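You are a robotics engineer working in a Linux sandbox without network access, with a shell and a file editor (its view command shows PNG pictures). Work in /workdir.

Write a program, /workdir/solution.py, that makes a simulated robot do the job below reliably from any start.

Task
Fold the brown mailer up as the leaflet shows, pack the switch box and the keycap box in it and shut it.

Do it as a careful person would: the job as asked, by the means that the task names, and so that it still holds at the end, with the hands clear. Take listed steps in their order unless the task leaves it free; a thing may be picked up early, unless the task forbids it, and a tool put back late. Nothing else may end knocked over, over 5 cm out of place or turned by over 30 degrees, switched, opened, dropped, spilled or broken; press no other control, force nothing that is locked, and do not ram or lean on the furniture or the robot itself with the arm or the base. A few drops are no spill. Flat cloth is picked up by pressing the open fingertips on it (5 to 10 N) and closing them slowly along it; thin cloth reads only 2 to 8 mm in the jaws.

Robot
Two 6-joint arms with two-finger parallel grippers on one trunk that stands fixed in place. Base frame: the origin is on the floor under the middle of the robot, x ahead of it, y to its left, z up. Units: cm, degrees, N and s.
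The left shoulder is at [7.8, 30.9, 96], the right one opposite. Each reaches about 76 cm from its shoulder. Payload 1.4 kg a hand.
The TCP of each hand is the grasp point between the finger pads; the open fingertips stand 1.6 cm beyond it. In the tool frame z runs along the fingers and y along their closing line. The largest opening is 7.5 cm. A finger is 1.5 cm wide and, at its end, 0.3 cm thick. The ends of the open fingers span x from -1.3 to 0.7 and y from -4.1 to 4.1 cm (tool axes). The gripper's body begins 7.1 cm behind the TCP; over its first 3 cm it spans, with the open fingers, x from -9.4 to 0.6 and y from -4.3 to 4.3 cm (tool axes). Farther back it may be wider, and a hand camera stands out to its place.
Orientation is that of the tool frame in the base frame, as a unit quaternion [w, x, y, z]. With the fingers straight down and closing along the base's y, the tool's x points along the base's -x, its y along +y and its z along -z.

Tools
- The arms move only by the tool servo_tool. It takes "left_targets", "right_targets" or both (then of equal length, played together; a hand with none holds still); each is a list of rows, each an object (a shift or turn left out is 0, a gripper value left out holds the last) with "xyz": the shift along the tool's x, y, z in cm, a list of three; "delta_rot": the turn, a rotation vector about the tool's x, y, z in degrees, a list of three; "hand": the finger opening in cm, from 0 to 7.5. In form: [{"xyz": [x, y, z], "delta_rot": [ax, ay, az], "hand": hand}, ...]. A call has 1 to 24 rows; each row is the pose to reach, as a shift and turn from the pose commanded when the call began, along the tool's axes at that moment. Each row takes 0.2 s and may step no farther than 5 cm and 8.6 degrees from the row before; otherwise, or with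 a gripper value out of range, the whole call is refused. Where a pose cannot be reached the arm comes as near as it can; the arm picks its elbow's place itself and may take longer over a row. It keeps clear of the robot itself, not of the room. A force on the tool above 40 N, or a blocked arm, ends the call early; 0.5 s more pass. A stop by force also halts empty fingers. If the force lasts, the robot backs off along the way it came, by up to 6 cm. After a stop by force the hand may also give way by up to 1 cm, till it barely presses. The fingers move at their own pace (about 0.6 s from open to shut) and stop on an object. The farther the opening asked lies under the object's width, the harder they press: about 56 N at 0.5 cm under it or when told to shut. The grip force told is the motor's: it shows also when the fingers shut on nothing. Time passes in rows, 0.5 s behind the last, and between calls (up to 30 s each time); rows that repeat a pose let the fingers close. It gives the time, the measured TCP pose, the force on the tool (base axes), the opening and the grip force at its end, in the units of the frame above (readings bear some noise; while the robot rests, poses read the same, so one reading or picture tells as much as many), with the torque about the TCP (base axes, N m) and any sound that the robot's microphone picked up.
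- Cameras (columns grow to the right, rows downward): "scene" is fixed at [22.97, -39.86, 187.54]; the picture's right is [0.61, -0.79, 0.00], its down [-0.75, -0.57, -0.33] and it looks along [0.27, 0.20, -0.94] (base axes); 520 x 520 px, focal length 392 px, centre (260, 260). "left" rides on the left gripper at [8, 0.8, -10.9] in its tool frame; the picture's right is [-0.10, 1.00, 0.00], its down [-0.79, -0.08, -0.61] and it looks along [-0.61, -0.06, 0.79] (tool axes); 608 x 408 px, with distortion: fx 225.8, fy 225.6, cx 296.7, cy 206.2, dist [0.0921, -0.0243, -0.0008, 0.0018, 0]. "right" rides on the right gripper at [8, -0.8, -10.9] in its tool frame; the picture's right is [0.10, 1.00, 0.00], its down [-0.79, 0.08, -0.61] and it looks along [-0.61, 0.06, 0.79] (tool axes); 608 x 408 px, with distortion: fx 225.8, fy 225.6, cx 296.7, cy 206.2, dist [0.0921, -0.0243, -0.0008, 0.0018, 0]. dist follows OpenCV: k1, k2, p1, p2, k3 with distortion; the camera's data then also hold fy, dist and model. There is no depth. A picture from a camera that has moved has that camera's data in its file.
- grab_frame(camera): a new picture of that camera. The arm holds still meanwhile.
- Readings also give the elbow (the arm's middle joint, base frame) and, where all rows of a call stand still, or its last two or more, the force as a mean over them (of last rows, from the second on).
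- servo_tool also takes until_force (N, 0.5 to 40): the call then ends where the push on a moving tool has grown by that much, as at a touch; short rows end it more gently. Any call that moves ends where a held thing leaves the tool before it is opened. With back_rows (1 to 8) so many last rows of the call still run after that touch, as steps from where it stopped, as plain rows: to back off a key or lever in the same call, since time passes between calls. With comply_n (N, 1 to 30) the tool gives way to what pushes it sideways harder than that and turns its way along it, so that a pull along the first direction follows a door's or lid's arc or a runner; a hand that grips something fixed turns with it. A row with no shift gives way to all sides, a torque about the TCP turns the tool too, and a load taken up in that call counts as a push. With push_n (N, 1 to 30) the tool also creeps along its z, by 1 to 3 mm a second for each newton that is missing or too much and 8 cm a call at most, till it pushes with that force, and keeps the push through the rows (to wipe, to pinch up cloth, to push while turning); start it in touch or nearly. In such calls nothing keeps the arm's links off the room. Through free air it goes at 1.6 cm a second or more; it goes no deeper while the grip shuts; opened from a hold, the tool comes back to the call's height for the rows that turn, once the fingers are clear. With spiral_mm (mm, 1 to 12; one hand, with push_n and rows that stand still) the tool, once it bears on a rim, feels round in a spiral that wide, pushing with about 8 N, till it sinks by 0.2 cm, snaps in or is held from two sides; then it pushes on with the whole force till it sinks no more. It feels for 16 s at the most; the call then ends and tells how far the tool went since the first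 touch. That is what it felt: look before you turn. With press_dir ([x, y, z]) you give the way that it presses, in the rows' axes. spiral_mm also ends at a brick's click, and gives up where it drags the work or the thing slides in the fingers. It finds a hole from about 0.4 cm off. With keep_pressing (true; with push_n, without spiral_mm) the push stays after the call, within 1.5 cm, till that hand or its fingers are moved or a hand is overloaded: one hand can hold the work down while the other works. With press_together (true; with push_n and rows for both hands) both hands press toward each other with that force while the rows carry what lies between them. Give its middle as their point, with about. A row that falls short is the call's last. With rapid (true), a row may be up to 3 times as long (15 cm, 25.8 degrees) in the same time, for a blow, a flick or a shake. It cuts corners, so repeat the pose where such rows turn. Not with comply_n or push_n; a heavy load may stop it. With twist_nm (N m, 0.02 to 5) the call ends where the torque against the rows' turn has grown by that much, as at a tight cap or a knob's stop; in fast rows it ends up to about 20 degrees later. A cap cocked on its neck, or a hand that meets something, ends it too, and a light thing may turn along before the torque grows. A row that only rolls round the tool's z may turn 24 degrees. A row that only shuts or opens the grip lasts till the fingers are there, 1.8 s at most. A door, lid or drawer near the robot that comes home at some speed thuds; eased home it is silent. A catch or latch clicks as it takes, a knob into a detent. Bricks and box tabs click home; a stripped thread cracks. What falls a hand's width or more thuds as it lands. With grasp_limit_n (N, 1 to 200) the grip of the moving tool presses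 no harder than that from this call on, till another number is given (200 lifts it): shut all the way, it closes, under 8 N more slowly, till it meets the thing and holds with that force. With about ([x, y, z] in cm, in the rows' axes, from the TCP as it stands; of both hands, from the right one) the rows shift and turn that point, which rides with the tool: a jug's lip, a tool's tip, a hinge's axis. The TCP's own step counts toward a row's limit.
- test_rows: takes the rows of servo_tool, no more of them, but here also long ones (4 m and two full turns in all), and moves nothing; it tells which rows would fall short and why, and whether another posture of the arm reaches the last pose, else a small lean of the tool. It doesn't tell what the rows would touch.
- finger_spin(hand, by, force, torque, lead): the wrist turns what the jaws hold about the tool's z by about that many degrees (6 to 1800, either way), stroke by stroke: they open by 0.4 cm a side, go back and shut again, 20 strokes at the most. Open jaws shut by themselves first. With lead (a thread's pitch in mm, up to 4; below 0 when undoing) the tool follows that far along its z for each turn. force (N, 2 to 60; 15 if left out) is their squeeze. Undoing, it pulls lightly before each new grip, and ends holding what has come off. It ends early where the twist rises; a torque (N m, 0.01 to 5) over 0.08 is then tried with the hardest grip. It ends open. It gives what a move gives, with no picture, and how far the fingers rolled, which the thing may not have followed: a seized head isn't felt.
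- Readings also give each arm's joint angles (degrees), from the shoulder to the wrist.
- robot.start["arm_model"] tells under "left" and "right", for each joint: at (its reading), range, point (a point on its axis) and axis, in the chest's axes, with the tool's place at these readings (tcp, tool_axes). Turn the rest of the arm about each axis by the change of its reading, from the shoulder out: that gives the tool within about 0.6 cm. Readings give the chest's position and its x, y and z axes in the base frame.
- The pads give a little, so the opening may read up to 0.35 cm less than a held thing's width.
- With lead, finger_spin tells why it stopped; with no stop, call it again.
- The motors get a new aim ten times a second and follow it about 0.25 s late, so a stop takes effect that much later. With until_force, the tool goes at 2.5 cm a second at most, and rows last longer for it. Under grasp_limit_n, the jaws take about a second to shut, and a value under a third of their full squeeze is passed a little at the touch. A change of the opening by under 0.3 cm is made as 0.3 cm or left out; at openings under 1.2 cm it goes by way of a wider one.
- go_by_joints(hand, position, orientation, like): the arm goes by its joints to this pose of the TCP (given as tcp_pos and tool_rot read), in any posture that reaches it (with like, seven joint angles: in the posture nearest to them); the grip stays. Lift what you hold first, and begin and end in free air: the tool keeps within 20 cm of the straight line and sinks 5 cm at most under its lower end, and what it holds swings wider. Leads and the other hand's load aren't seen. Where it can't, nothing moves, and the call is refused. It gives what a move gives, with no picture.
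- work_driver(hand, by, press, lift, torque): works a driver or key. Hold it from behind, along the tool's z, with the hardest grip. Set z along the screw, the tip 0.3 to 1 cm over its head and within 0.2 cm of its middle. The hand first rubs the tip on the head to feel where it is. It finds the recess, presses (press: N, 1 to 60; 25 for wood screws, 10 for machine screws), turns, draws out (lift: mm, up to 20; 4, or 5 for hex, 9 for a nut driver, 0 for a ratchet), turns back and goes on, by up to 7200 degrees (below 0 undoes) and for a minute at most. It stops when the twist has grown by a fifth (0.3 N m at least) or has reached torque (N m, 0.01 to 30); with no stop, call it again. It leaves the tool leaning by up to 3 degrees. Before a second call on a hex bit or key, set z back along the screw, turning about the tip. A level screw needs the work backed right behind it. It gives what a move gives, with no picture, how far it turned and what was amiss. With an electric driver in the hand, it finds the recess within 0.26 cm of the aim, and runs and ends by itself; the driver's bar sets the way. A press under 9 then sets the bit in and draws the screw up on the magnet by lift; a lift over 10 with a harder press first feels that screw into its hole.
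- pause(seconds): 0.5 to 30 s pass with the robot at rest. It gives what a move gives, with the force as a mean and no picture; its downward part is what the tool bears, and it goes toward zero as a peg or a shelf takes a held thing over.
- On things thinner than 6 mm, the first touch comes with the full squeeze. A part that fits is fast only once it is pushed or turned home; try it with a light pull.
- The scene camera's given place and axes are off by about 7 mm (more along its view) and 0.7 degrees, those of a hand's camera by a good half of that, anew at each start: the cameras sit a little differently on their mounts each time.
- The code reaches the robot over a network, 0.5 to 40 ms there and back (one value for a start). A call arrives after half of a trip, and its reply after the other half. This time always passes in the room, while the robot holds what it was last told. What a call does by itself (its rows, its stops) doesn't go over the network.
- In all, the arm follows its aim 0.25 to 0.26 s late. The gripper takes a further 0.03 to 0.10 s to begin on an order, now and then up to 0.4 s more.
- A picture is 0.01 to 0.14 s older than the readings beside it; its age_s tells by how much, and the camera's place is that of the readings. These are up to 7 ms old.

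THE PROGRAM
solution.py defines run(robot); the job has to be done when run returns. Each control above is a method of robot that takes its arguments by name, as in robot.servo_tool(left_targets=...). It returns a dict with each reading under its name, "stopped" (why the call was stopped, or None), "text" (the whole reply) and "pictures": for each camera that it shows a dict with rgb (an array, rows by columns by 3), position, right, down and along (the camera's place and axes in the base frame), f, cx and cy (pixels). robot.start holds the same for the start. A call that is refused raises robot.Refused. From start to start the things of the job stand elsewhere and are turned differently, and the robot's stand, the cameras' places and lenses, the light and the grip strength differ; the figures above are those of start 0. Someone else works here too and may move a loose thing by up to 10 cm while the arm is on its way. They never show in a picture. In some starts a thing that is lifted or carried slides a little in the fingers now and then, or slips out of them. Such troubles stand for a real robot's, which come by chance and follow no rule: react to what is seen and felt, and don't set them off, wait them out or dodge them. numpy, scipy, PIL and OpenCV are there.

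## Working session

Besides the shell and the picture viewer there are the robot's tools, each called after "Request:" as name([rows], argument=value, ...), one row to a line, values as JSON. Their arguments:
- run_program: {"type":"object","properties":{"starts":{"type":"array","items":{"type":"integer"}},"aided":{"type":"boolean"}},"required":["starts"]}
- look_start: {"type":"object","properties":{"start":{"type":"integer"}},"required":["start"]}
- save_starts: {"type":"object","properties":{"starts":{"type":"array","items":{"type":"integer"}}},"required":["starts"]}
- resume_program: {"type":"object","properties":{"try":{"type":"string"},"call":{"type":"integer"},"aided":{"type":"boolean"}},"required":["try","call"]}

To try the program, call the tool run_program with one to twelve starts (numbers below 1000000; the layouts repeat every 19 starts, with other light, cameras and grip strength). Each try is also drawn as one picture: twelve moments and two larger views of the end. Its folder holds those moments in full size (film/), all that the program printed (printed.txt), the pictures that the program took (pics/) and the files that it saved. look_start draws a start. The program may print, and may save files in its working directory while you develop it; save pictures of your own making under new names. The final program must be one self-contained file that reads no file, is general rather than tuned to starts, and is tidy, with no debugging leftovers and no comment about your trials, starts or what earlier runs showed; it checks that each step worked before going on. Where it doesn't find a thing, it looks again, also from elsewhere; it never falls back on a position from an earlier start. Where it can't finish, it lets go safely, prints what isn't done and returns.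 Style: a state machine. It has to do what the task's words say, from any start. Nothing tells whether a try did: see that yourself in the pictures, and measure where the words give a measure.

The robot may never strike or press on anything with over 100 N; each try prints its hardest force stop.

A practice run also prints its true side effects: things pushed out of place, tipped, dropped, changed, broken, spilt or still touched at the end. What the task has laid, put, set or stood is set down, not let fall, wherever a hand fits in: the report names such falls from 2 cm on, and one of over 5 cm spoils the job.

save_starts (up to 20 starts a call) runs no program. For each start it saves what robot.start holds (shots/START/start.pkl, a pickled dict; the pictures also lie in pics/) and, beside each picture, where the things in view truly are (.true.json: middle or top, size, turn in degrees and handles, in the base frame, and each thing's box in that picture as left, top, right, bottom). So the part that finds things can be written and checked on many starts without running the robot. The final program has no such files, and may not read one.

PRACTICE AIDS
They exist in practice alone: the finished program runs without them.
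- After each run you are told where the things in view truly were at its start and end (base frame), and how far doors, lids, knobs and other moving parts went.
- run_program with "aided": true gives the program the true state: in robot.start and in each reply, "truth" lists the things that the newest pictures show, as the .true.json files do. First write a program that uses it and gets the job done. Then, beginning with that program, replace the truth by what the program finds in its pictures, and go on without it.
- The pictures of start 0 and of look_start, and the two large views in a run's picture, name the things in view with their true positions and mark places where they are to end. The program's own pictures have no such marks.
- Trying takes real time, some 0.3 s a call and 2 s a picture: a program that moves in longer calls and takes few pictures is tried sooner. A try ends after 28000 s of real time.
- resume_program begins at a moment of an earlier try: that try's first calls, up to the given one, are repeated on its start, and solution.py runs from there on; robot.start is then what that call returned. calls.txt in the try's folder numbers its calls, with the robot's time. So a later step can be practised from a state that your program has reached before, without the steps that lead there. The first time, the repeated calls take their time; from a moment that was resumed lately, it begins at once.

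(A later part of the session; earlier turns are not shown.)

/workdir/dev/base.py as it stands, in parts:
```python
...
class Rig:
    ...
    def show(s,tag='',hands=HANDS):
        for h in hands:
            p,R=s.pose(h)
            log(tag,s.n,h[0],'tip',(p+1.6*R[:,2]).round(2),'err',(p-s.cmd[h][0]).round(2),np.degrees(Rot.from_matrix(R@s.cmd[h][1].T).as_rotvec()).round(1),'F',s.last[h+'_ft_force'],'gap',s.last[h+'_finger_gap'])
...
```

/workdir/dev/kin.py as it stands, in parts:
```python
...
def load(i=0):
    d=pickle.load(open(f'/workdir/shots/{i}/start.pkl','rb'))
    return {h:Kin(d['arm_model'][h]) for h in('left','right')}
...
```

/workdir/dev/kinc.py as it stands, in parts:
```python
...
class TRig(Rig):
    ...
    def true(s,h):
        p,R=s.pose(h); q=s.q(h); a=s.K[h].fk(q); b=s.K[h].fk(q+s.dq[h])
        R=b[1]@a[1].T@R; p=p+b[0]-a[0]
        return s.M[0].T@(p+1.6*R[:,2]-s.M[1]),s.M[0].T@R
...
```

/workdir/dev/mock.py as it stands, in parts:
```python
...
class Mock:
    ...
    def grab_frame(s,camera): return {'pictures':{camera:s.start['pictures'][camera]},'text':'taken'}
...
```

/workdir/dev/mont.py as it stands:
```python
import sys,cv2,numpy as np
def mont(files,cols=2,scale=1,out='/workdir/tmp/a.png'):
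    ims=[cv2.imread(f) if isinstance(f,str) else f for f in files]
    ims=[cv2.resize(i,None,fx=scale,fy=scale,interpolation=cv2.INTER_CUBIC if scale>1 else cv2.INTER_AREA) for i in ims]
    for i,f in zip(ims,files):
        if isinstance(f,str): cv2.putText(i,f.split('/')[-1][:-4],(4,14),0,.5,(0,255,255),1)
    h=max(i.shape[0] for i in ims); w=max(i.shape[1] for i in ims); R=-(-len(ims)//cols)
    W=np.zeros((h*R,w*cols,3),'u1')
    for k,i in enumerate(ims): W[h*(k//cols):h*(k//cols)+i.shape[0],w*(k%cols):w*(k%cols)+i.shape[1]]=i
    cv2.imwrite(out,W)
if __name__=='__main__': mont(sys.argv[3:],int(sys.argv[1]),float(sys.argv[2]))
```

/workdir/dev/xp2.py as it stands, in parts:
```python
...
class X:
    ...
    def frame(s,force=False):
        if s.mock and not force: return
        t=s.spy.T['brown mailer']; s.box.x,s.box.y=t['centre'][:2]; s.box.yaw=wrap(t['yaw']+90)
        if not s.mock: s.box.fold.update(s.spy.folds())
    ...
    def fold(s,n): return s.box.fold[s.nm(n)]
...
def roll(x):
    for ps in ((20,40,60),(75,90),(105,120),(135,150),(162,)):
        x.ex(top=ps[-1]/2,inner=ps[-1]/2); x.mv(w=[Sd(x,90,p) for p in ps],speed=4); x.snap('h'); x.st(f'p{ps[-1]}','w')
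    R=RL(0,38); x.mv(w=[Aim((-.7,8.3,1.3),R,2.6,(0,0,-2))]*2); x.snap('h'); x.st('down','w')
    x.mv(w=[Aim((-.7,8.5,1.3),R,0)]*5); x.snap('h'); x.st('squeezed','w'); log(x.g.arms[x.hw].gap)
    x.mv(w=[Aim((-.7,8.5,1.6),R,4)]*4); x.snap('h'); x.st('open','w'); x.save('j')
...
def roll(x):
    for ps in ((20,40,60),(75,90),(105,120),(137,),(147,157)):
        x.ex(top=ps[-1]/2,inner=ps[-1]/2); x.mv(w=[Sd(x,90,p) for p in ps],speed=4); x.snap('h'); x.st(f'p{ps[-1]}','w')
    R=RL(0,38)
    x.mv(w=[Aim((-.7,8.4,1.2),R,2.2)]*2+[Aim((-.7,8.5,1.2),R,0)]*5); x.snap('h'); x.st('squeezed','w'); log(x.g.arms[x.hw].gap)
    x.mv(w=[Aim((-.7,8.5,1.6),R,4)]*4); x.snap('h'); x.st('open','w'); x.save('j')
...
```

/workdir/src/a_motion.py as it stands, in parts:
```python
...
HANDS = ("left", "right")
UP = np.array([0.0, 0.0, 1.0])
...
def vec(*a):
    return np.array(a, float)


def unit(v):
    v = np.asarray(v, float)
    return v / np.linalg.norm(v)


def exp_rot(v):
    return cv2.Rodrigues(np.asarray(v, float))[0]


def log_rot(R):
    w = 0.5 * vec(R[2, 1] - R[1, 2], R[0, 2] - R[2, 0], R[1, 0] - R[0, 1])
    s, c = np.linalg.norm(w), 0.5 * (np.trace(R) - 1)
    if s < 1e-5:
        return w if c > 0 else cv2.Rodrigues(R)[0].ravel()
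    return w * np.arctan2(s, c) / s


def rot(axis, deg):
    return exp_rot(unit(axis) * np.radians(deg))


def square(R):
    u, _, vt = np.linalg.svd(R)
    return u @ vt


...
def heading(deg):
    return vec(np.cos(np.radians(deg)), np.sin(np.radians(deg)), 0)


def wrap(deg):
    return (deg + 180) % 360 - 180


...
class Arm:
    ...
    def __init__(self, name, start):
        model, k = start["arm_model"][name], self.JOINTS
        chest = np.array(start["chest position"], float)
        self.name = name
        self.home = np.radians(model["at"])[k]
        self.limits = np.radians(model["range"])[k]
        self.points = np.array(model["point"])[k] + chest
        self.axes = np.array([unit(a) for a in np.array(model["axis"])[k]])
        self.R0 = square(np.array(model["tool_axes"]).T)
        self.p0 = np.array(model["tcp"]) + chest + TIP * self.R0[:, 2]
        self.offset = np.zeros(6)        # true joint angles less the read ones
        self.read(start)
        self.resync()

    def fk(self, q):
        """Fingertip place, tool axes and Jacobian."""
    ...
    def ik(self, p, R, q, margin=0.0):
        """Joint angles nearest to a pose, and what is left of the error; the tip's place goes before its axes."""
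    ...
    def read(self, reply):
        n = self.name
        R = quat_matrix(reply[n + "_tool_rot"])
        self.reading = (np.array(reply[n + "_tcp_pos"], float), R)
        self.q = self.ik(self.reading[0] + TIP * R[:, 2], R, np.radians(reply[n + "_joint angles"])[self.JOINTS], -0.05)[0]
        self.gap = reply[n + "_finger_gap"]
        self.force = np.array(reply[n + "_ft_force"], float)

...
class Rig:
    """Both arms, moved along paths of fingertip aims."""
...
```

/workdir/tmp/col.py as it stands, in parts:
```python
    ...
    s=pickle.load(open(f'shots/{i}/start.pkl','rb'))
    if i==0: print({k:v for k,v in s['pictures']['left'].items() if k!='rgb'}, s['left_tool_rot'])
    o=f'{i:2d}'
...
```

View /workdir/tmp/a.png

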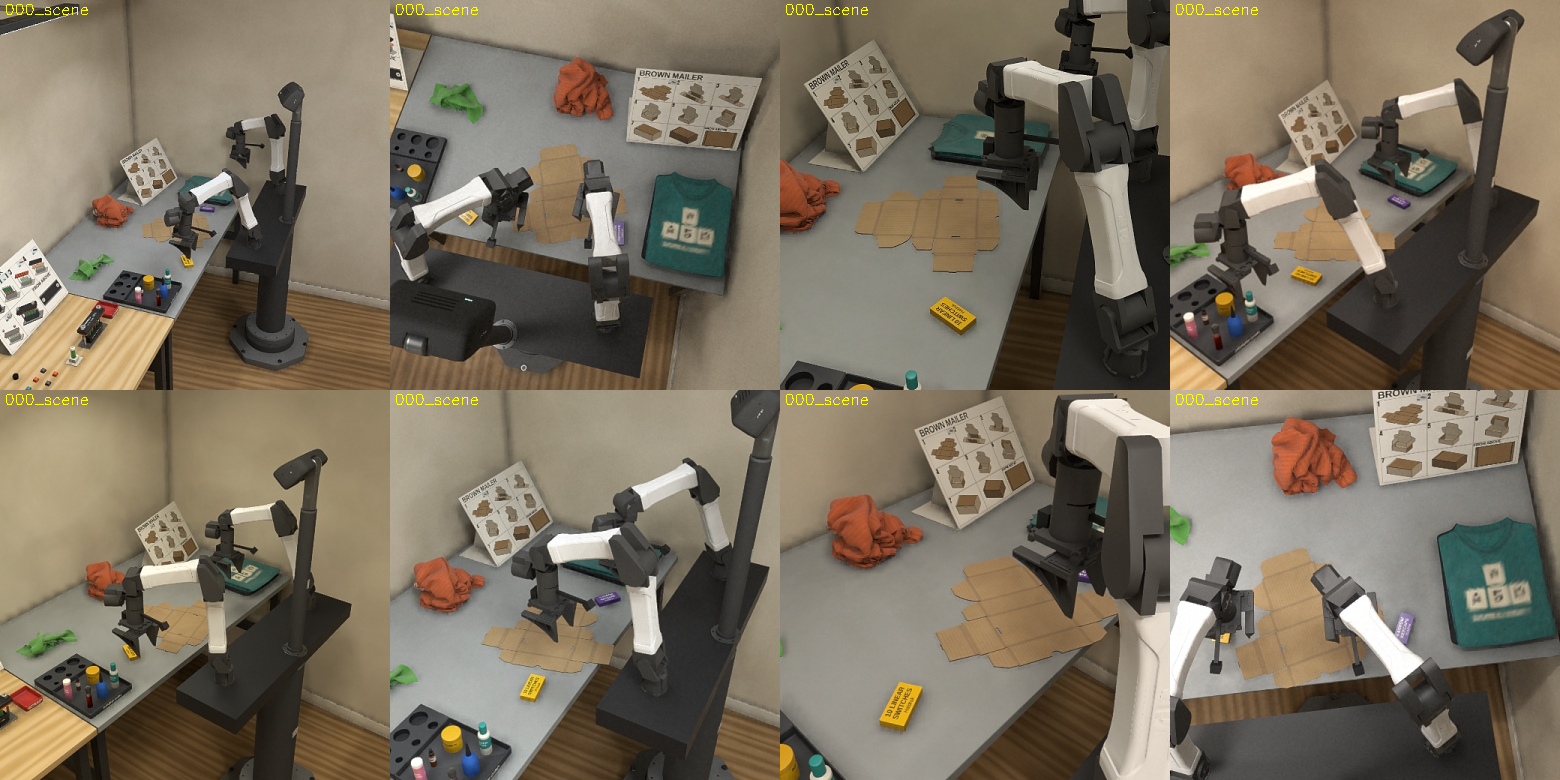

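```bash
cd /workdir && cat > src/b_model.py <<'E'


# ---------------------------------------------------------------- the mailer and the boxes

TABLE = 74.0         # height of the table top
BOARD = 0.3          # thickness of the card
MID = BOARD / 2


def whole(half):
    return half + [(u, -v) for u, v in half[::-1] if v]


def cut_blank():
    """The flat blank's panels as name: (parent, point on the crease, direction away from it, outline).

    u runs from the floor's middle toward the lid and v to the left; a name's last sign tells the side.
    """
    panels = {
        "floor": (None, (0, 0), (1, 0), whole([(-5.15, 8.85), (5.15, 8.85)])),
        "front": ("floor", (-5.15, 0), (-1, 0), whole([(-9.9, 0), (-10.2, 0.7), (-10.9, 1), (-10.9, 8.5), (-5.15, 8.5)])),
        "back": ("floor", (5.15, 0), (1, 0), whole([(5.15, 8.5), (11, 8.5)])),
        "lid": ("back", (11, 0), (1, 0), whole([(11, 7.75), (20.93, 7.75)])),
        "flap": ("lid", (20.93, 0), (1, 0), whole([(20.93, 7.3), (24.5, 7.2), (25.6, 6.7), (26.05, 5.7)])),
    }
    ear = [(5.5, 8.5), (5.5, 13), (5.8, 13.3), (9.2, 13.3), (10.75, 11), (10.75, 8.5)]
    wing = [(11.2, 7.75), (11.9, 9.6), (13.5, 11.3), (15.8, 12.65), (18.3, 12.65), (20.2, 7.75)]
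    for s, tag in ((1, "+"), (-1, "-")):
        for name, parent, crease, outline in (
                ("front_ear", "front", 8.5, [(-u, v) for u, v in ear]),
                ("back_ear", "back", 8.5, ear),
                ("wing", "lid", 7.75, wing),
                ("outer", "floor", 8.85, [(-5.15, 8.85), (-5.15, 14.62), (5.15, 14.62), (5.15, 8.85)]),
                ("top", "outer" + tag, 14.62, [(-4.8, 14.62), (-4.8, 15.32), (4.8, 15.32), (4.8, 14.62)]),
                ("inner", "top" + tag, 15.32, [(-4.75, 15.32), (-4.75, 20.95), (4.75, 20.95), (4.75, 15.32)])):
            panels[name + tag] = (parent, (0, s * crease), (0, s), [(u, s * v) for u, v in outline])
    return panels


PANELS = cut_blank()
NAMES = list(PANELS)
CREASES = NAMES[1:]


def lineage(name):
    """The creases that carry a panel."""
    return [] if name == "floor" else [name] + lineage(PANELS[name][0])


def panel_raster():
    """The flat blank at ten cells to the cm, each cell holding its panel's number."""
    raster = np.full((600, 600), -1, np.int32)
    for k, name in enumerate(NAMES):
        cv2.fillPoly(raster, [np.int32(np.round(np.array(PANELS[name][3])[:, ::-1] * 10 + 300))], k)
    return raster


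RASTER = panel_raster()


def panel_at(uv):
    cell = np.clip(uv * 10 + 300.5, 0, 599).astype(int)
    return RASTER[cell[..., 0], cell[..., 1]]


def rim_samples():
    """Points along the panels' outlines: place, outward normal, panel, and the crease they lie on (or -1)."""
    rows = []
    for k, name in enumerate(NAMES):
        outline = np.array(PANELS[name][3], float)
        for a, b in zip(outline, np.roll(outline, -1, 0)):
            count, d = int(np.linalg.norm(b - a) / 0.5), unit(b - a)
            n = vec(d[1], -d[0]) * (1 if panel_at((a + b) / 2 + 0.2 * vec(-d[1], d[0])) == k else -1)
            for i in range(count if count > 1 else 0):
                p = a + (b - a) * (i + 0.5) / count
                other = panel_at(p + 0.16 * n)
                joined = other >= 0 and (PANELS[name][0] == NAMES[other] or PANELS[NAMES[other]][0] == name)
                rows.append((*p, *n, k, max(k, other) if joined else -1))
    rows = np.array(rows)
    return rows[:, :2], rows[:, 2:4], rows[:, 4].astype(int), rows[:, 5].astype(int)


RIM, RIM_NORMAL, RIM_PANEL, RIM_CREASE = rim_samples()


class Mailer:
    """Where the mailer's floor lies, and how far each crease is folded."""

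    def __init__(self, x, y, yaw):
        self.pose = vec(x, y, yaw)
        self.fold = dict.fromkeys(CREASES, 0.0)

    def frames(self, **fold):
        """For each panel the turn and shift that take it from the flat blank to its place, in the floor's axes."""
        frames = {"floor": (np.eye(3), np.zeros(3))}
        for name in CREASES:
            parent, pivot, away, _ = PANELS[name]
            R, t = frames[parent]
            r = exp_rot(np.radians(fold.get(name, self.fold[name])) * vec(away[1], -away[0], 0))
            pivot = vec(*pivot, MID)
            frames[name] = (R @ r, t + R @ (pivot - r @ pivot))
        return frames

    def place(self):
        return rot(UP, self.pose[2]), vec(*self.pose[:2], TABLE)

    def placed(self):
        """The panels' turns and the shifts of their middle planes, in the base frame."""
        R0, t0 = self.place()
        R, t = map(np.array, zip(*self.frames().values()))
        return R0 @ R, (t + MID * R[:, :, 2]) @ R0.T + t0

    def polygons(self):
        return [np.array(PANELS[name][3]) @ R[:, :2].T + t for name, R, t in zip(NAMES, *self.placed())]


class Box:
    """One of the things to pack; pose is its middle and the heading of its length."""

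    HEIGHT = 1.7

    def __init__(self, name, length, width, colour, hand):
        self.name, self.length, self.width, self.colour, self.hand = name, length, width, colour, hand
        self.pose, self.base, self.packed = None, TABLE, False

    def corners(self, pose):
        along, across = self.length / 2 * heading(pose[2]), self.width / 2 * heading(pose[2] + 90)
        return np.array([vec(*pose[:2], self.base + z) + a * along + b * across
                         for z in (0, self.HEIGHT) for a, b in ((1, 1), (1, -1), (-1, -1), (-1, 1))])
E
cat > src/c_vision.py <<'E'


# ---------------------------------------------------------------- pictures

FINGER = np.array([(x, y, -h) for h, far, thick in ((-0.3, -0.9, 0.4), (2.5, -2.9, 0.9), (5.2, -5.6, 1.9), (7, -9.6, 2.7), (8, -9.6, 2.7))
                   for x in (far, 0.9) for y in (-0.2, thick)])
HAND_BLOCKS = [np.array([(x, y, z) for x in xs for y in ys for z in zs], float) for xs, ys, zs in (
    ((-9.8, 1.0), (-4.9, 4.9), (-10.8, -7.6)), ((-8.5, -0.5), (-4, 4), (-25, -10.5)), ((0, 9.8), (-2.2, 2.2), (-14.5, -11)))]


def climb(score, x, steps, halvings):
    """A local best of score, by steps along each axis that halve when none gains."""
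    x, best = np.array(x, float), score(x)
    for scale in 0.5 ** np.arange(halvings + 1):
        for _ in range(12):
            value, k = max((score(x + d), k) for k, d in enumerate(scale * np.vstack([steps, -steps])))
            if value <= best:
                break
            best, x = value, x + scale * np.vstack([steps, -steps])[k]
    return best, x


class View:
    """A hand camera's picture, undistorted and turned into colour maps, with the camera's pose."""

    def __init__(self, eye, picture, arms):
        self.eye, self.f, self.centre = eye, picture["f"], vec(picture["cx"], picture["cy"])
        self.q = eye.joints(picture)
        self.R, self.t, _ = eye.pose(self.q)
        lens = np.array([[self.f, 0, self.centre[0]], [0, picture.get("fy", self.f), self.centre[1]], [0, 0, 1]])
        plain = lens.copy()
        plain[1, 1] = self.f
        self.shape = picture["rgb"].shape[:2]
        warp = cv2.initUndistortRectifyMap(lens, np.array(picture.get("dist", np.zeros(5)), float), None, plain,
                                           self.shape[::-1], cv2.CV_32FC1)
        rgb = cv2.remap(np.float32(picture["rgb"]), *warp, cv2.INTER_LINEAR, borderMode=cv2.BORDER_REPLICATE)
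        known = (warp[0] > 1) & (warp[0] < self.shape[1] - 2) & (warp[1] > 1) & (warp[1] < self.shape[0] - 2)
        known &= ~self.robot_mask(arms)
        log = np.log(cv2.GaussianBlur(rgb, (0, 0), 0.8) + 6)
        tint = np.dstack([log[..., 0] - log[..., 1], log[..., 1] - log[..., 2]])
        self.light = log[..., 1] - np.percentile(log[known, 1], 75)
        if eye.grey is None:
            eye.grey = self.table_tint(tint, known)
        self.red, self.yellow = np.float32(tint - eye.grey).transpose(2, 0, 1)
        self.brown = 1.7 * self.red + 2.56 * self.yellow             # 0 on the table, 1 on the card
        other = np.abs(0.83 * self.red - 0.55 * self.yellow) > 0.11 + 0.04 * np.abs(self.brown)
        self.known = known & ((self.light > -0.9) | (self.brown > 0.6) | other)
        self.card = np.float32(np.where(other | (self.brown > 3), 0, np.clip(self.brown, 0, 1)))
        self.layers = np.dstack([self.card, self.light, self.known]).astype(np.float32)
        self.votes = np.clip(4 * self.card - 2.4, -1, 1) * self.known
        rows, columns = np.indices(self.shape)
        floor = self.on_plane(np.dstack([columns, rows]), TABLE)[..., 0] < 22
        self.votes = np.float32(np.where(floor, np.minimum(self.votes, 0), self.votes))[::2, ::2].copy()

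    def project(self, points):
        c = (points - self.t) @ self.R
        return self.centre + self.f * c[..., :2] / np.maximum(c[..., 2:], np.maximum(0.5, 0.1 * np.abs(c[..., :2]).max(-1, keepdims=True)))

    def on_plane(self, pixels, z):
        """Where the pixels' rays meet a level plane; rays that don't, end far off."""
        rays = np.concatenate([(pixels - self.centre) / self.f, np.ones_like(pixels[..., :1])], -1) @ self.R.T
        return self.t + rays * (z - self.t[2]) / np.minimum(rays[..., 2:], -0.01)

    def sample(self, image, points):
        """The image at the points (an array of rows); 0 outside it."""
        pixels = np.float32(self.project(points))
        return cv2.remap(np.float32(image), pixels[..., 0], pixels[..., 1], cv2.INTER_LINEAR)

    def hull(self, points, mask=None):
        mask = np.zeros(self.shape, np.uint8) if mask is None else mask
        if ((points - self.t) @ self.R[:, 2]).max() > 1:
            cv2.fillConvexPoly(mask, cv2.convexHull(np.int32(np.round(8 * self.project(points)))), 1, shift=3)
        return mask

    def robot_mask(self, arms):
        mask = np.zeros(self.shape, np.uint8)
        for arm in arms.values():
            own = arm is self.eye.arm
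            tip = arm.pose()
            for part in [(FINGER + (0, arm.gap / 2, 0)) * (1, s, 1) for s in (1, -1)] + HAND_BLOCKS[:1 if own else 3]:
                self.hull(part @ tip.R.T + tip.p, mask)
        return cv2.dilate(mask, np.ones((7, 7), np.uint8)) > 0

    def table_tint(self, tint, known):
        """The colour of the bare table, taken as the greyest third of what lies around the work."""
        grid = np.dstack(np.meshgrid(np.arange(34, 72.0), np.arange(-24, 36.0), [TABLE]))
        tints = self.sample(tint, grid)[self.sample(known & (self.light > -0.6), grid) > 0.99]
        order = np.argsort(tints.sum(1))
        return np.median(tints[order[len(order) // 10:len(order) // 3]], 0)

    def overlap(self, polygons):
        """How much more card than other things the polygons cover, in square cm."""
        mask = np.zeros(self.votes.shape, np.uint8)
        for polygon in polygons:
            cv2.fillPoly(mask, [np.int32(4 * self.project(polygon))], 1, shift=3)
        reach = np.linalg.norm(polygons[0].mean(0) - self.t)
        return cv2.mean(self.votes, mask)[0] * cv2.countNonZero(mask) * (2 * reach / self.f) ** 2


class Eye:
    """A hand's camera and how it truly sits on the hand."""

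    def __init__(self, arm, picture):
        self.arm, self.grey, self.error = arm, None, np.zeros(6)
        p, R, _ = arm.fk(arm.q)
        self.mount = R.T @ self.axes(picture), R.T @ (picture["position"] - p)

    @staticmethod
    def axes(picture):
        return square(np.column_stack([picture["right"], picture["down"], picture["along"]]))

    def joints(self, picture):
        R = self.axes(picture) @ self.mount[0].T
        return self.arm.ik(picture["position"] - R @ self.mount[1], R, self.arm.q, -0.05)[0]

    def pose(self, q):
        """The camera's axes and place, and how they change with the joints' offsets and the mount's error."""
        p, R, J = self.arm.fk(q + self.arm.offset)
        t = p + R @ (self.mount[1] + self.error[:3])
        J[:3] += np.cross(J[3:].T, t - p).T
        return R @ exp_rot(self.error[3:]) @ self.mount[0], t, np.hstack([J, np.kron(np.eye(2), R)])


def first_hit(R, t, eye, points):
    """How far the rays from the eye through the points go till they meet a panel."""
    origin = np.einsum("kji,kj->ki", R, eye - t)
    rays = points - eye
    rays = (rays / np.linalg.norm(rays, axis=1, keepdims=True)) @ R
    depth = -origin[:, 2:] / np.where(np.abs(rays[..., 2]) < 1e-6, 1e-6, rays[..., 2])
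    hit = panel_at(origin[:, None, :2] + depth[..., None] * rays[..., :2]) == np.arange(len(R))[:, None]
    return np.where(hit & (depth > 0), depth, np.inf).min(0)


class Edges:
    """The mailer's edges as a view should show them, matched with the edges that it does show."""

    def __init__(self, mailer, view, reach):
        R, t = mailer.placed()
        facing = np.sign(np.einsum("ki,ki->k", R[:, :, 2], view.t - t))
        points = np.einsum("nij,nj->ni", R[RIM_PANEL], np.c_[RIM, MID * facing[RIM_PANEL]]) + t[RIM_PANEL]
        outward = np.einsum("nij,nj->ni", R[RIM_PANEL, :, :2], RIM_NORMAL)
        along = np.cross(R[RIM_PANEL, :, 2], outward)
        distance = np.linalg.norm(points - view.t, axis=1)
        ray = (points - view.t) / distance[:, None]
        side = np.cross(along, ray)
        length = np.linalg.norm(side, axis=1) + 1e-6
        side *= (np.sign(np.einsum("ni,ni->n", side, outward)) / length)[:, None]
        bend = np.abs([90] + list(mailer.fold.values()) + [90])[RIM_CREASE]
        keep = (view.sample(view.known, points[None])[0] > 0) & (bend > 20)
        keep &= first_hit(R, t, view.t, points) > distance - np.where(RIM_CREASE < 0, 0.05, 0.3)
        self.weight = np.minimum(1, 0.5 * length * view.f / distance / 4)[keep]
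        self.points, self.side, self.distance, self.panel = points[keep], side[keep], distance[keep], RIM_PANEL[keep]
        self.outline = np.isinf(first_hit(R, t, view.t, self.points + 0.5 * self.side))
        dark_cut = ((RIM_CREASE < 0) & (np.einsum("ni,ni->n", outward, ray) < -0.25))[keep]
        self.offset, self.strength, self.clear = np.zeros((3, len(self.points)))
        if keep.any():
            self.match(view, reach, dark_cut)

    def match(self, view, reach, dark_cut):
        """Find the best step in the picture across each edge, within reach pixels."""
        steps = np.arange(-int(reach) - 3, int(reach) + 4.0)
        layers = view.sample(view.layers, self.points[:, None] + steps[:, None] * (self.side * self.distance[:, None] / view.f)[:, None])
        card, light, known = layers.transpose(2, 0, 1)
        known = (known[:, :-4] > 0.9) & (known[:, 4:] > 0.9)
        fade, drop = card[:, :-4] - card[:, 4:], light[:, :-4] - light[:, 4:]
        sharp = light[:, 1:-3] - light[:, 3:-1]
        inner = np.where(dark_cut[:, None], sharp, np.abs(sharp)) * 5 * np.minimum(card[:, :-4], card[:, 4:])
        rim = np.maximum(1.6 * fade + 0.3 * np.minimum(np.abs(drop), 1) * (fade > 0.15), dark_cut[:, None] * 2.5 * sharp * card[:, :-4])
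        response = np.where(self.outline[:, None], rim, inner) * known
        steps = steps[2:-2]
        k = 1 + (np.tanh(response) * np.exp(-0.5 * (steps / reach) ** 2))[:, 1:-1].argmax(1)
        a, b, c = (response[np.arange(len(k)), k + i] for i in (-1, 0, 1))
        self.offset = steps[k] + np.clip(0.5 * (a - c) / np.minimum(a - 2 * b + c, -1e-3), -1, 1)
        self.strength, self.clear = np.clip(b, 0, 1), known[:, len(steps) // 2]

    def score(self):
        return self.weight @ (self.strength - 0.35 * self.clear)


class Sight:
    """Finds the mailer and the boxes in the hands' pictures."""

    SPREAD = np.r_[np.radians([1, 1.2, 1.5, 2.5, 2.5, 2.5]), [0.4] * 3, np.radians([0.45] * 3)]    # of a calibration
    SWAY = np.r_[[0.12] * 3, np.radians([0.35] * 3)]                                             # of a camera's pose after it

    def __init__(self, rig):
        self.rig = rig
        self.eyes = {h: Eye(rig.arms[h], rig.robot.start["pictures"][h]) for h in HANDS}

    def view(self, hand):
        return View(self.eyes[hand], self.rig.robot.grab_frame(camera=hand)["pictures"][hand], self.rig.arms)

    def search(self, mailer, views, xs, ys, yaws):
        """Put the mailer where its outline covers the most card, starting from a grid of poses."""
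        mailer.pose = np.zeros(3)
        shape = mailer.polygons()

        def score(pose):
            R, t = rot(UP, pose[2]), vec(*pose[:2], 0)
            polygons = [p @ R.T + t for p in shape]
            return sum(view.overlap(polygons) for view in views)
        seeds = sorted(((x, y, yaw) for x in xs for y in ys for yaw in yaws), key=score)[-5:]
        mailer.pose = max((climb(score, seed, np.diag([2.0, 2.0, 8.0]), 2) for seed in seeds), key=lambda found: found[0])[1]

    def fit(self, mailer, views, slack, loose, reaches, sway=1.0, learn=False):
        """Draw the mailer's edges onto those seen, moving its pose, its loose creases and the cameras.

        slack is how far the pose may be off, and loose the same for creases; with learn the hands are calibrated too.
        Gives the share of the outline that was found.
        """
        creases, eyes = list(loose), list(self.eyes.values())
        own, size = 3 + len(creases), 3 + len(creases) + 6 * len(views) + 24 * learn
        spread = np.r_[slack, list(loose.values())]
        state = lambda: np.r_[mailer.pose, [mailer.fold[c] for c in creases]]
        prior = state()
        carried = np.array([[c in lineage(name) for c in creases] for name in NAMES], float).reshape(len(NAMES), -1)
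        for reach in reaches:
            H, g = np.zeros((size, size)), np.zeros(size)

            def add(columns, J, error, weight):
                H[np.ix_(columns, columns)] += J.T @ (J * weight[:, None])
                g[columns] += J.T @ (weight * error)
            add(np.arange(own), np.eye(own), prior - state(), spread ** -2.0)
            R, t = mailer.placed()
            found = seen = 0
            for i, view in enumerate(views):
                e, columns = Edges(mailer, view, reach), own + 6 * i + np.arange(6)
                pull = e.side * (view.f / e.distance)[:, None]
                J = [pull[:, 0], pull[:, 1], np.radians(np.cross(e.points - t[0], pull)[:, 2])]
                for j, crease in enumerate(creases):
                    k, (_, pivot, away, _) = NAMES.index(crease), PANELS[crease]
                    J.append(np.radians(np.cross(e.points - t[k] - R[k, :, :2] @ pivot, pull) @ R[k, :, :2] @ (away[1], -away[0]))
                             * carried[e.panel, j])
                J = np.column_stack(J + [-pull, -np.cross(e.points - view.t, pull)])
                weight = e.weight * (e.strength > 0.3) * e.strength * np.where(e.outline, 1, 0.5)
                weight /= (1 + (e.offset / (0.6 * reach)) ** 2) ** 2 * (4 + (0.4 * view.f / e.distance) ** 2)
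                add(np.r_[np.arange(own), columns], J, e.offset, weight)
                found += e.weight @ (e.outline * (e.strength > 0.4) * (np.abs(e.offset) < 1 + 0.25 * view.f / e.distance))
                seen += e.weight @ (e.outline * e.clear)
                axes, place, change = view.eye.pose(view.q)
                J = np.eye(6)
                if learn:
                    J, columns = np.hstack([J, -change]), np.r_[columns, size - 24 + 12 * eyes.index(view.eye) + np.arange(12)]
                add(columns, J, np.r_[place - view.t, log_rot(axes @ view.R.T)], (sway * self.SWAY) ** -2.0)
            if learn:
                add(np.arange(size - 24, size), np.eye(24), -np.concatenate([np.r_[eye.arm.offset, eye.error] for eye in eyes]),
                    np.tile(self.SPREAD, 2) ** -2.0)
            step = np.linalg.solve(H, g)
            mailer.pose = mailer.pose + step[:3]
            for crease, change in zip(creases, step[3:]):
                mailer.fold[crease] += change
            for view, twist in zip(views, step[own:].reshape(-1, 6)):
                view.t, view.R = view.t + twist[:3], exp_rot(twist[3:]) @ view.R
            if learn:
                for eye, change in zip(eyes, step[-24:].reshape(2, 12)):
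                    eye.arm.offset, eye.error = eye.arm.offset + change[:6], eye.error + change[6:]
        self.doubt = dict(zip(["x", "y", "yaw"] + creases, np.sqrt(np.diag(np.linalg.inv(H)))))
        return found / (seen + 10)
E
cat > dev/lib.py <<'E'
import pickle,json,glob,sys,time,os,numpy as np,cv2
np.set_printoptions(suppress=True,linewidth=200,precision=2)
for _f in ('a_motion','b_model','c_vision'): exec(compile(open(f'/workdir/src/{_f}.py').read(),_f+'.py','exec'))
sys.path.insert(0,'/workdir/dev')
from mont import mont
class Stub:
    def __init__(s,start): s.start=start
def draw(view,mailer=None,rgb=None,reach=3):
    im=np.uint8(np.clip(np.exp(np.dstack([view.light-view.yellow,view.light,view.light+view.red]))*150,0,255))
    im[~view.known]=im[~view.known]//2+np.uint8([50,0,0])
    if mailer is not None:
        e=Edges(mailer,view,reach)
        for p,o,s,c in zip(view.project(e.points),e.outline,e.strength,e.clear):
            cv2.circle(im,(int(p[0]*8),int(p[1]*8)),8,((0,255,0) if o else (255,255,0)) if s>.35 else ((0,0,255) if c else (128,128,128)),-1,shift=3)
    return im
E
cat > tmp/t1.py <<'E'
exec(open('/workdir/dev/lib.py').read())
ims=[]
for i in range(19):
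    st=pickle.load(open(f'shots/{i}/start.pkl','rb')); rig=Rig(Stub(st)); S=Sight(rig)
    T={t['name']:t for t in json.load(open(f'shots/{i}/pics/000_scene.true.json'))['things']}['brown mailer']
    t0=time.time(); V=[View(S.eyes[h],st['pictures'][h],rig.arms) for h in HANDS]; m=Mailer(0,0,0); t1=time.time()
    S.search(m,V,np.arange(34,58,7),np.arange(-28,29,7),np.arange(-180,180,24)); p=m.pose.copy(); t2=time.time()
    q=S.fit(m,V,(5,5,10),{},(30,25,20,14,10,7,5,4,3),sway=8)
    print(i,T['centre'][:2],wrap(T['yaw']+90),p,m.pose,round(q,2),S.eyes['left'].grey,np.round([t1-t0,t2-t1,time.time()-t2],2))
    if i in(3,5,7): ims+=[draw(v,m) for v in V]
mont(ims,2,1)
E
python3 tmp/t1.py
```

```text
0 [44.0, -6.3] 5.0 [42.5 -5.5  2. ] [43.4  -6.05  4.97] 0.93 [-0.    0.06] [0.11 0.4  0.04]
1 [41.5, 15.3] 26.0 [42.  14.5 26. ] [41.59 15.04 25.97] 0.9 [0.01 0.07] [0.06 0.41 0.04]
2 [48.2, 6.2] 28.0 [ 55.  17. -96.] [  57.45   14.7  -102.05] 0.38 [0.03 0.03] [0.04 0.4  0.04]
3 [41.4, -9.5] 23.0 [ 53.5 -13.5 156. ] [ 55.58 -11.99 158.71] 0.22 [-0.01  0.02] [0.04 0.41 0.05]
4 [43.6, -2.8] -4.0 [  41.    3. -128.] [  43.6     4.62 -128.78] 0.13 [0.02 0.08] [0.04 0.41 0.05]
5 [49.3, -16.3] 14.0 [ 51.5 -18.5  16. ] [ 49.53 -16.67  15.65] 0.93 [0.01 0.06] [0.04 0.42 0.04]
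6 [44.2, 7.6] -52.0 [  48.     4.5 -176. ] [  45.65    8.08 -179.61] 0.23 [0.09 0.1 ] [0.04 0.39 0.04]
7 [44.6, 8.9] -15.0 [  44.    5. -180.] [  45.53    5.37 -183.72] 0.23 [-0.02  0.02] [0.04 0.38 0.05]
8 [48.2, -2.8] 14.0 [  47.5   -4.  -164. ] [  48.01   -3.12 -166.51] 0.67 [-0.03  0.06] [0.04 0.38 0.04]
9 [46.7, 17.8] -75.0 [ 49.  11. 168.] [ 50.8   12.34 171.82] 0.2 [-0.05  0.02] [0.04 0.39 0.05]
10 [48.6, 0.4] 41.0 [ 41.  -2. 132.] [ 41.24  -0.45 137.09] 0.11 [-0.   -0.01] [0.04 0.41 0.04]
11 [45.5, -0.2] -27.0 [ 40.  -2. 140.] [ 38.74  -2.28 144.43] 0.22 [0.03 0.07] [0.04 0.37 0.04]
12 [48.3, 6.9] -22.0 [  58.5    8.  -148. ] [  59.96    4.8  -142.48] 0.31 [-0.05 -0.04] [0.04 0.4  0.04]
13 [46.1, -7.9] -26.0 [  42.   -8. -124.] [  41.34  -11.08 -127.09] 0.17 [0.02 0.04] [0.04 0.37 0.04]
14 [36.1, 0.4] 13.0 [ 48.   0. 158.] [ 47.34   1.24 159.84] 0.19 [-0.02  0.02] [0.04 0.42 0.05]
15 [45.6, 4.4] 86.0 [  53.   13. -150.] [  54.97   13.41 -152.62] 0.25 [0.01 0.02] [0.04 0.4  0.04]
16 [45.0, -4.2] 0.0 [ 56.5  -8.5 138. ] [ 57.67  -9.48 138.2 ] 0.2 [0.   0.07] [0.04 0.41 0.04]
17 [49.3, 3.4] 27.0 [52.  3. 32.] [49.32  3.92 29.31] 0.95 [0.01 0.03] [0.04 0.41 0.04]
18 [46.7, -5.1] 25.0 [46. -6. 24.] [45.96 -5.4  24.72] 0.92 [0.02 0.05] [0.04 0.38 0.04]
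```

View /workdir/tmp/a.png

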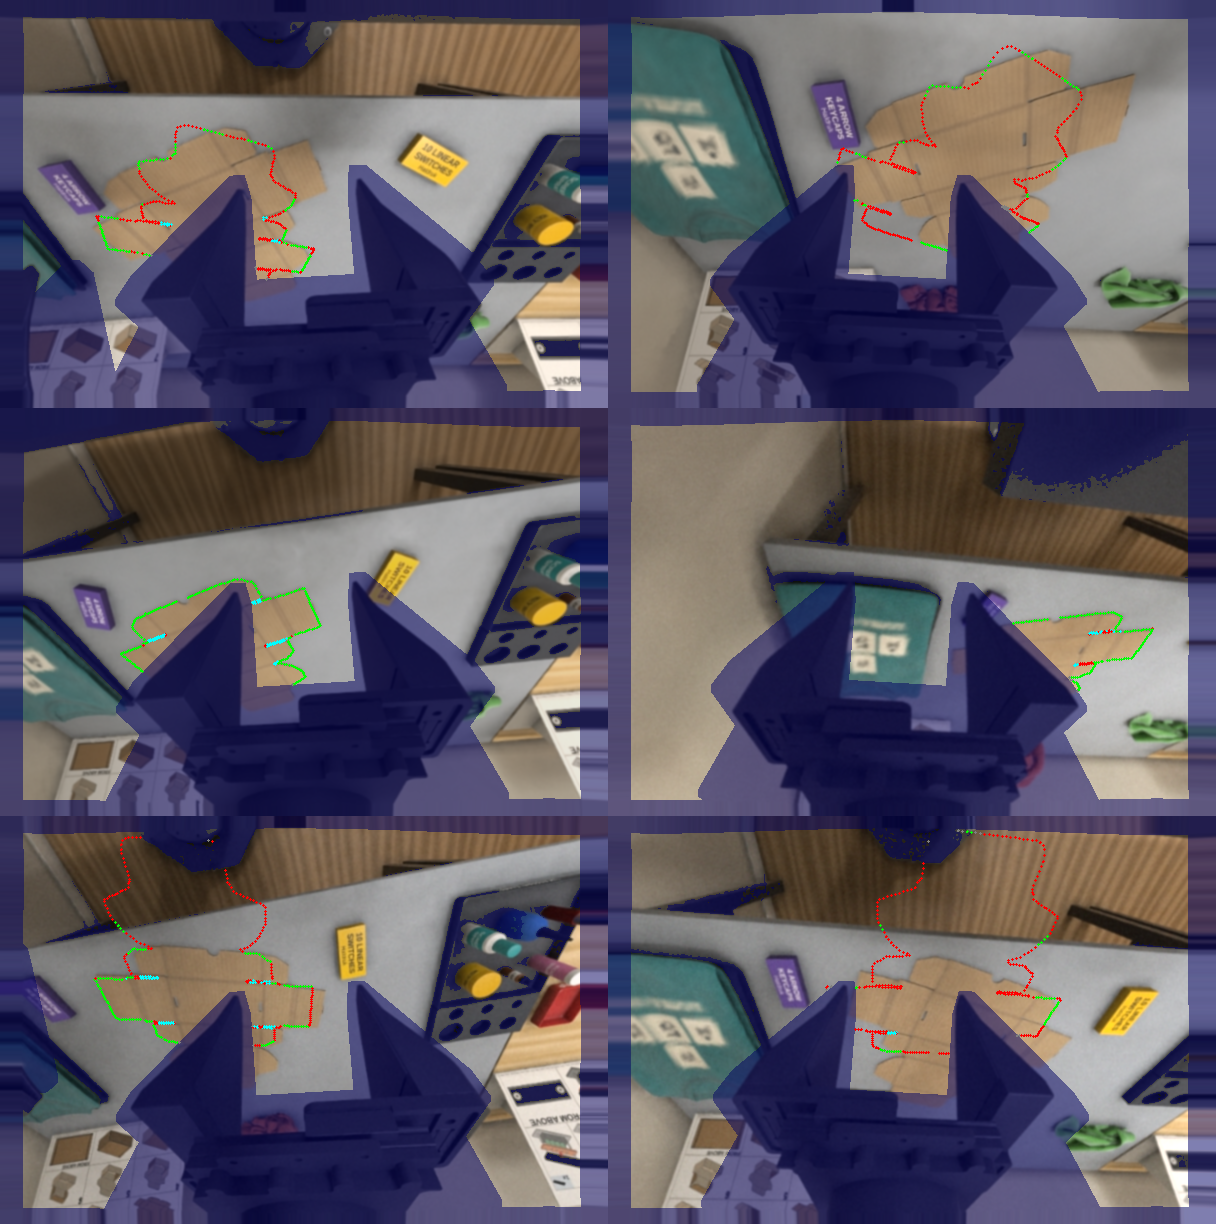

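```bash
cd /workdir && python3 - <<'E'
s=open('src/c_vision.py').read()
s=s.replace('''        floor = self.on_plane(np.dstack([columns, rows]), TABLE)[..., 0] < 22
        self.votes = np.float32(np.where(floor, np.minimum(self.votes, 0), self.votes))[::2, ::2].copy()
''','''        ground = self.on_plane(np.dstack([columns, rows]), TABLE)
        self.votes[(ground[..., 0] < 33) & (self.votes > 0)] = 0         # the wooden floor is as brown as the card
        self.votes = np.float32(self.votes[::2, ::2])
''')
s=s.replace('''        reach = np.linalg.norm(polygons[0].mean(0) - self.t)
        return cv2.mean(self.votes, mask)[0] * cv2.countNonZero(mask) * (2 * reach / self.f) ** 2
''','''        return cv2.mean(self.votes, mask)[0] * cv2.countNonZero(mask)
''').replace('cover, in square cm."""','cover."""')
a=s.index('    def search('); b=s.index('    def fit(')
s=s[:a]+'''    def search(self, mailer, views, xs, ys, yaws):
        """The poses at which the mailer's outline covers the most card, the best first, from a grid of guesses."""
        trial = Mailer(0, 0, 0)
        trial.fold = mailer.fold
        shape = trial.polygons()

        def score(pose):
            R, t = rot(UP, pose[2]), vec(*pose[:2], 0)
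            polygons = [p @ R.T + t for p in shape]
            return sum(view.overlap(polygons) for view in views)
        seeds = [max(((x, y, yaw) for x in xs for y in ys), key=score) for yaw in yaws]
        found = sorted((climb(score, seed, np.diag([2.0, 2.0, 8.0]), 2) for seed in seeds), key=lambda f: -f[0])
        poses = []
        for _, pose in found:
            if all(np.abs(wrap(pose - other) / (2, 2, 8)).max() > 1 for other in poses):
                poses.append(pose)
        return poses

'''+s[b:]
open('src/c_vision.py','w').write(s)
E
cat > tmp/t1.py <<'E'
exec(open('/workdir/dev/lib.py').read())
for i in range(19):
    st=pickle.load(open(f'shots/{i}/start.pkl','rb')); rig=Rig(Stub(st)); S=Sight(rig)
    T={t['name']:t for t in json.load(open(f'shots/{i}/pics/000_scene.true.json'))['things']}['brown mailer']
    V=[View(S.eyes[h],st['pictures'][h],rig.arms) for h in HANDS]; m=Mailer(0,0,0); t1=time.time()
    P=S.search(m,V,np.arange(34,58,7),np.arange(-28,29,7),np.arange(-180,180,24)); t2=time.time(); o=[]
    for p in P[:4]:
        m.pose=p
        for v in V: v.R,v.t,_=v.eye.pose(v.q)
        q=S.fit(m,V,(5,5,10),{},(30,25,20,14,10,7,5,4,3),sway=8); o.append((round(q,2),m.pose.round(1)))
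    print(i,T['centre'][:2],wrap(T['yaw']+90),[float(a) for a,_ in o],max(o,key=lambda a:a[0])[1],round(t2-t1,1))
E
python3 tmp/t1.py
```

```text
0 [44.0, -6.3] 5.0 [0.93, 0.36, 0.34, 0.51] [43.4 -6.1  5. ] 0.8
1 [41.5, 15.3] 26.0 [0.9, 0.29, 0.23, 0.35] [41.6 15.  26. ] 0.9
2 [48.2, 6.2] 28.0 [0.9, 0.57, 0.38, 0.42] [48.9  5.5 27. ] 0.9
3 [41.4, -9.5] 23.0 [0.96, 0.19, 0.15, 0.19] [ 41.6 -10.4  21. ] 0.8
4 [43.6, -2.8] -4.0 [0.82, 0.62, 0.25, 0.26] [43.1 -3.3 -5.1] 0.7
5 [49.3, -16.3] 14.0 [0.93, 0.27, 0.28, 0.24] [ 49.5 -16.7  15.7] 0.9
6 [44.2, 7.6] -52.0 [0.85, 0.25, 0.27, 0.24] [ 43.9   7.1 -53.4] 0.9
7 [44.6, 8.9] -15.0 [0.95, 0.25, 0.23, 0.2] [ 44.2   9.7 -13.2] 0.8
8 [48.2, -2.8] 14.0 [0.95, 0.2, 0.24, 0.22] [47.8 -3.1 13.4] 0.7
9 [46.7, 17.8] -75.0 [0.88, 0.25, 0.21, 0.21] [ 47.   17.3 -76.1] 0.9
10 [48.6, 0.4] 41.0 [0.91, 0.25, 0.18, 0.22] [48.3  0.5 41.1] 0.7
11 [45.5, -0.2] -27.0 [0.83, 0.32, 0.25, 0.23] [ 45.5  -0.  -26.5] 0.9
12 [48.3, 6.9] -22.0 [0.91, 0.31, 0.39, 0.35] [ 48.7   6.3 -21. ] 0.7
13 [46.1, -7.9] -26.0 [0.9, 0.32, 0.21, 0.32] [ 45.9  -9.  -25. ] 0.7
14 [36.1, 0.4] 13.0 [0.96, 0.23, 0.22, 0.12] [35.6  0.6 14.7] 0.9
15 [45.6, 4.4] 86.0 [0.82, 0.3, 0.27, 0.21] [45.6  4.4 85.9] 0.8
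16 [45.0, -4.2] 0.0 [0.96, 0.25, 0.16, 0.21] [45.1 -3.5  1.6] 0.8
17 [49.3, 3.4] 27.0 [0.95, 0.22, 0.22, 0.23] [49.3  3.9 29.3] 0.9
18 [46.7, -5.1] 25.0 [0.92, 0.26, 0.4, 0.29] [45.9 -5.4 24.7] 0.8
```

```bash
cd /workdir && grep SAVED runs/045*/log.txt runs/051*/log.txt runs/053*/log.txt runs/057*/log.txt runs/056*/log.txt | cut -c1-260; cut -c1-170 runs/053*/log.txt | sed -E 's/ [wh]:\[.*F\[[^]]*\]//' | tail -18; python3 - <<'E'
import json,numpy as np
for i in range(19):
    T={}
    for c in('scene','left','right'): T.update({t['name']:t for t in json.load(open(f'/workdir/shots/{i}/pics/000_{c}.true.json'))['things']})
    b=T['switch box']; k=T.get('keycap box')
    d=sorted((round(np.hypot(*(np.array(t['centre'][:2])-b['centre'][:2]))-t['size'][0]/2,1),round(t['foot_top_z'][1]-74)) for n,t in T.items() if 'foot_top_z' in t and t['foot_top_z'][1]>79)
    print(i,b['centre'][:2],b['yaw'],[(float(a),c) for a,c in d[:1]],k and (k['centre'][:2],k['yaw']),end=' | ' if i%2==0 else '\n')
E
```

```text
runs/045_start18/log.txt:SAVED h call 231 M45.4,-0.1,0.3 -5 t1 B=87 be+=79 be-=89 T=2 F=86 fe+=80 fe-=90 i-=100 L=9 o-=90 t-=80
runs/045_start18/log.txt:SAVED i call 246 M46.4,-0.7,0.3 -5 t1 B=88 be+=79 be-=89 T=2 F=87 fe+=89 fe-=90 i+=7 i-=100 L=9 o+=84 o-=90 t+=8 t-=80
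runs/045_start18/log.txt:SAVED j call 264 M46.6,-0.8,0.3 -5 t1 B=88 be+=89 be-=89 T=2 F=88 fe+=89 fe-=90 i+=96 i-=100 L=8 o+=90 o-=90 t+=83 t-=80
runs/051_start18/log.txt:SAVED q call 381 M47.2,-1.2,0.1 -6 B=89 be+=89 be-=89 T=49 F=90 fe+=89 fe-=89 i+=97 i-=101 o+=90 o-=90 t+=82 t-=78 w+=94 w-=92
runs/051_start18/log.txt:SAVED r call 409 M44.5,-2.4,0.1 10 B=91 be+=89 be-=89 T=58 F=90 fe+=89 fe-=90 i+=97 i-=101 L=24 o+=90 o-=90 t+=82 t-=78 w+=81 w-=92
runs/053_start18/log.txt:SAVED r call 421 M48.2,-0.9,0.1 -7 B=91 be+=89 be-=89 T=113 F=90 fe+=89 fe-=90 i+=97 i-=101 L=64 o+=90 o-=90 t+=82 t-=78 w+=94 w-=92
runs/057_start18/log.txt:SAVED e call 68 M46.0,0.4,0.1 -42 be-=28 F=72 fe-=6
runs/057_start18/log.txt:SAVED f call 91 M48.9,1.6,0.1 -20 B=80 be-=-4 F=71 fe-=6
runs/056_start18/log.txt:SAVED c call 33 M46.7,-5.1,0.2 25 F=28 fe-=27
runs/056_start18/log.txt:SAVED d call 49 M46.0,0.5,0.2 -42 F=75 fe-=6
above #385 M47.2,-1.2,0.1 -6 B=89 be+=89 be-=89 T=49 F=90 fe+=89 fe-=89 i+=97 i-=101 o+=90 o-=90 t+=82 t-=78 w+=94 w-=92
L4 T60 #388 M47.2,-1.2,0.1 -6 T=58 L=4
L12 T67 #391 M47.1,-1.2,0.1 -6 B=91 T=68 L=14
L22 T70 #394 M46.6,-1.2,0.2 -4 t1 L=20
L32 T72 #397 M46.6,-1.2,0.1 -4 T=73 L=30
UNREACH 398 left 4 [ 24.  70.  28.  84.  41. -64.]
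L37 T82 g6.93 #401 M47.0,-1.3,0.1 -5 T=92 L=36
L40 T92 g6.9 #405 M47.6,-1.1,0.1 -6 L=38
L42 T102 g6.63 #409 M48.0,-1.0,0.1 -6 T=88
L45 T113 g6.07 #413 M48.0,-1.1,0.1 -6 T=102 L=43
L55 T113 g5.02 #417 M48.4,-1.1,0.1 -6 T=110 L=56
L65 T112 g4.06 #421 M48.2,-0.9,0.1 -7 T=113 L=64
SAVED r call 421 M48.2,-0.9,0.1 -7 B=91 be+=89 be-=89 T=113 F=90 fe+=89 fe-=90 i+=97 i-=101 L=64 o+=90 o-=90 t+=82 t-=78 w+=94 w-=92
L71 #425 M47.5,-0.7,0.1 -6 T=101 L=74
L79 #429 M46.4,-0.3,0.1 -6 T=88 L=91
L90 #433 M46.8,-0.6,0.1 -6
off #435 M46.7,-0.4,0.1 -6
later #438 M46.7,-0.4,0.1 -6 B=91 be+=89 be-=89 T=88 F=89 fe+=89 fe-=90 i+=97 i-=101 L=92 o+=90 o-=90 t+=82 t-=78 w+=93 w-=92
0 [48.4, 21.3] -147.0 [(19.5, 5)] ([46.2, -34.2], 161.0) | 1 [41.6, 42.0] -6.0 [(17.3, 11)] ([43.0, -14.0], 79.0)
2 [37.6, 38.4] -55.0 [(20.7, 11)] ([44.9, -15.7], 8.0) | 3 [32.0, 27.0] 64.0 [] ([36.8, -28.8], 11.0)
4 [50.5, 25.8] -172.0 [(19.3, 11)] ([44.3, -28.6], 38.0) | 5 [39.6, 17.6] -26.0 [(21.5, 11)] ([37.9, -34.7], -22.0)
6 [38.7, 27.8] 11.0 [(21.3, 11)] ([39.7, -25.6], -6.0) | 7 [38.7, 35.5] 1.0 [] ([37.2, -21.1], 3.0)
8 [53.2, 27.2] 153.0 [(18.6, 5)] ([52.0, -28.7], -35.0) | 9 [40.2, 36.6] -78.0 [] ([40.3, -12.5], -126.0)
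10 [45.2, 25.1] -26.0 [(19.0, 11)] ([44.7, -24.9], -111.0) | 11 [51.0, 26.3] 136.0 [(19.0, 11)] ([48.6, -30.8], -7.0)
12 [53.3, 37.1] -90.0 [(18.7, 5)] ([52.7, -15.3], 132.0) | 13 [49.1, 27.0] -63.0 [] ([47.8, -29.6], 25.0)
14 [42.2, 24.4] -14.0 [] ([35.9, -25.5], -23.0) | 15 [41.8, 37.8] -115.0 [] ([40.2, -19.6], 4.0)
16 [34.4, 26.3] 19.0 [] ([31.9, -25.0], 150.0) | 17 [38.2, 32.5] -99.0 [(16.6, 11)] ([44.1, -20.6], 31.0)
18 [43.2, 23.0] 169.0 [(21.1, 11)] ([44.4, -28.8], -149.0) | 
```

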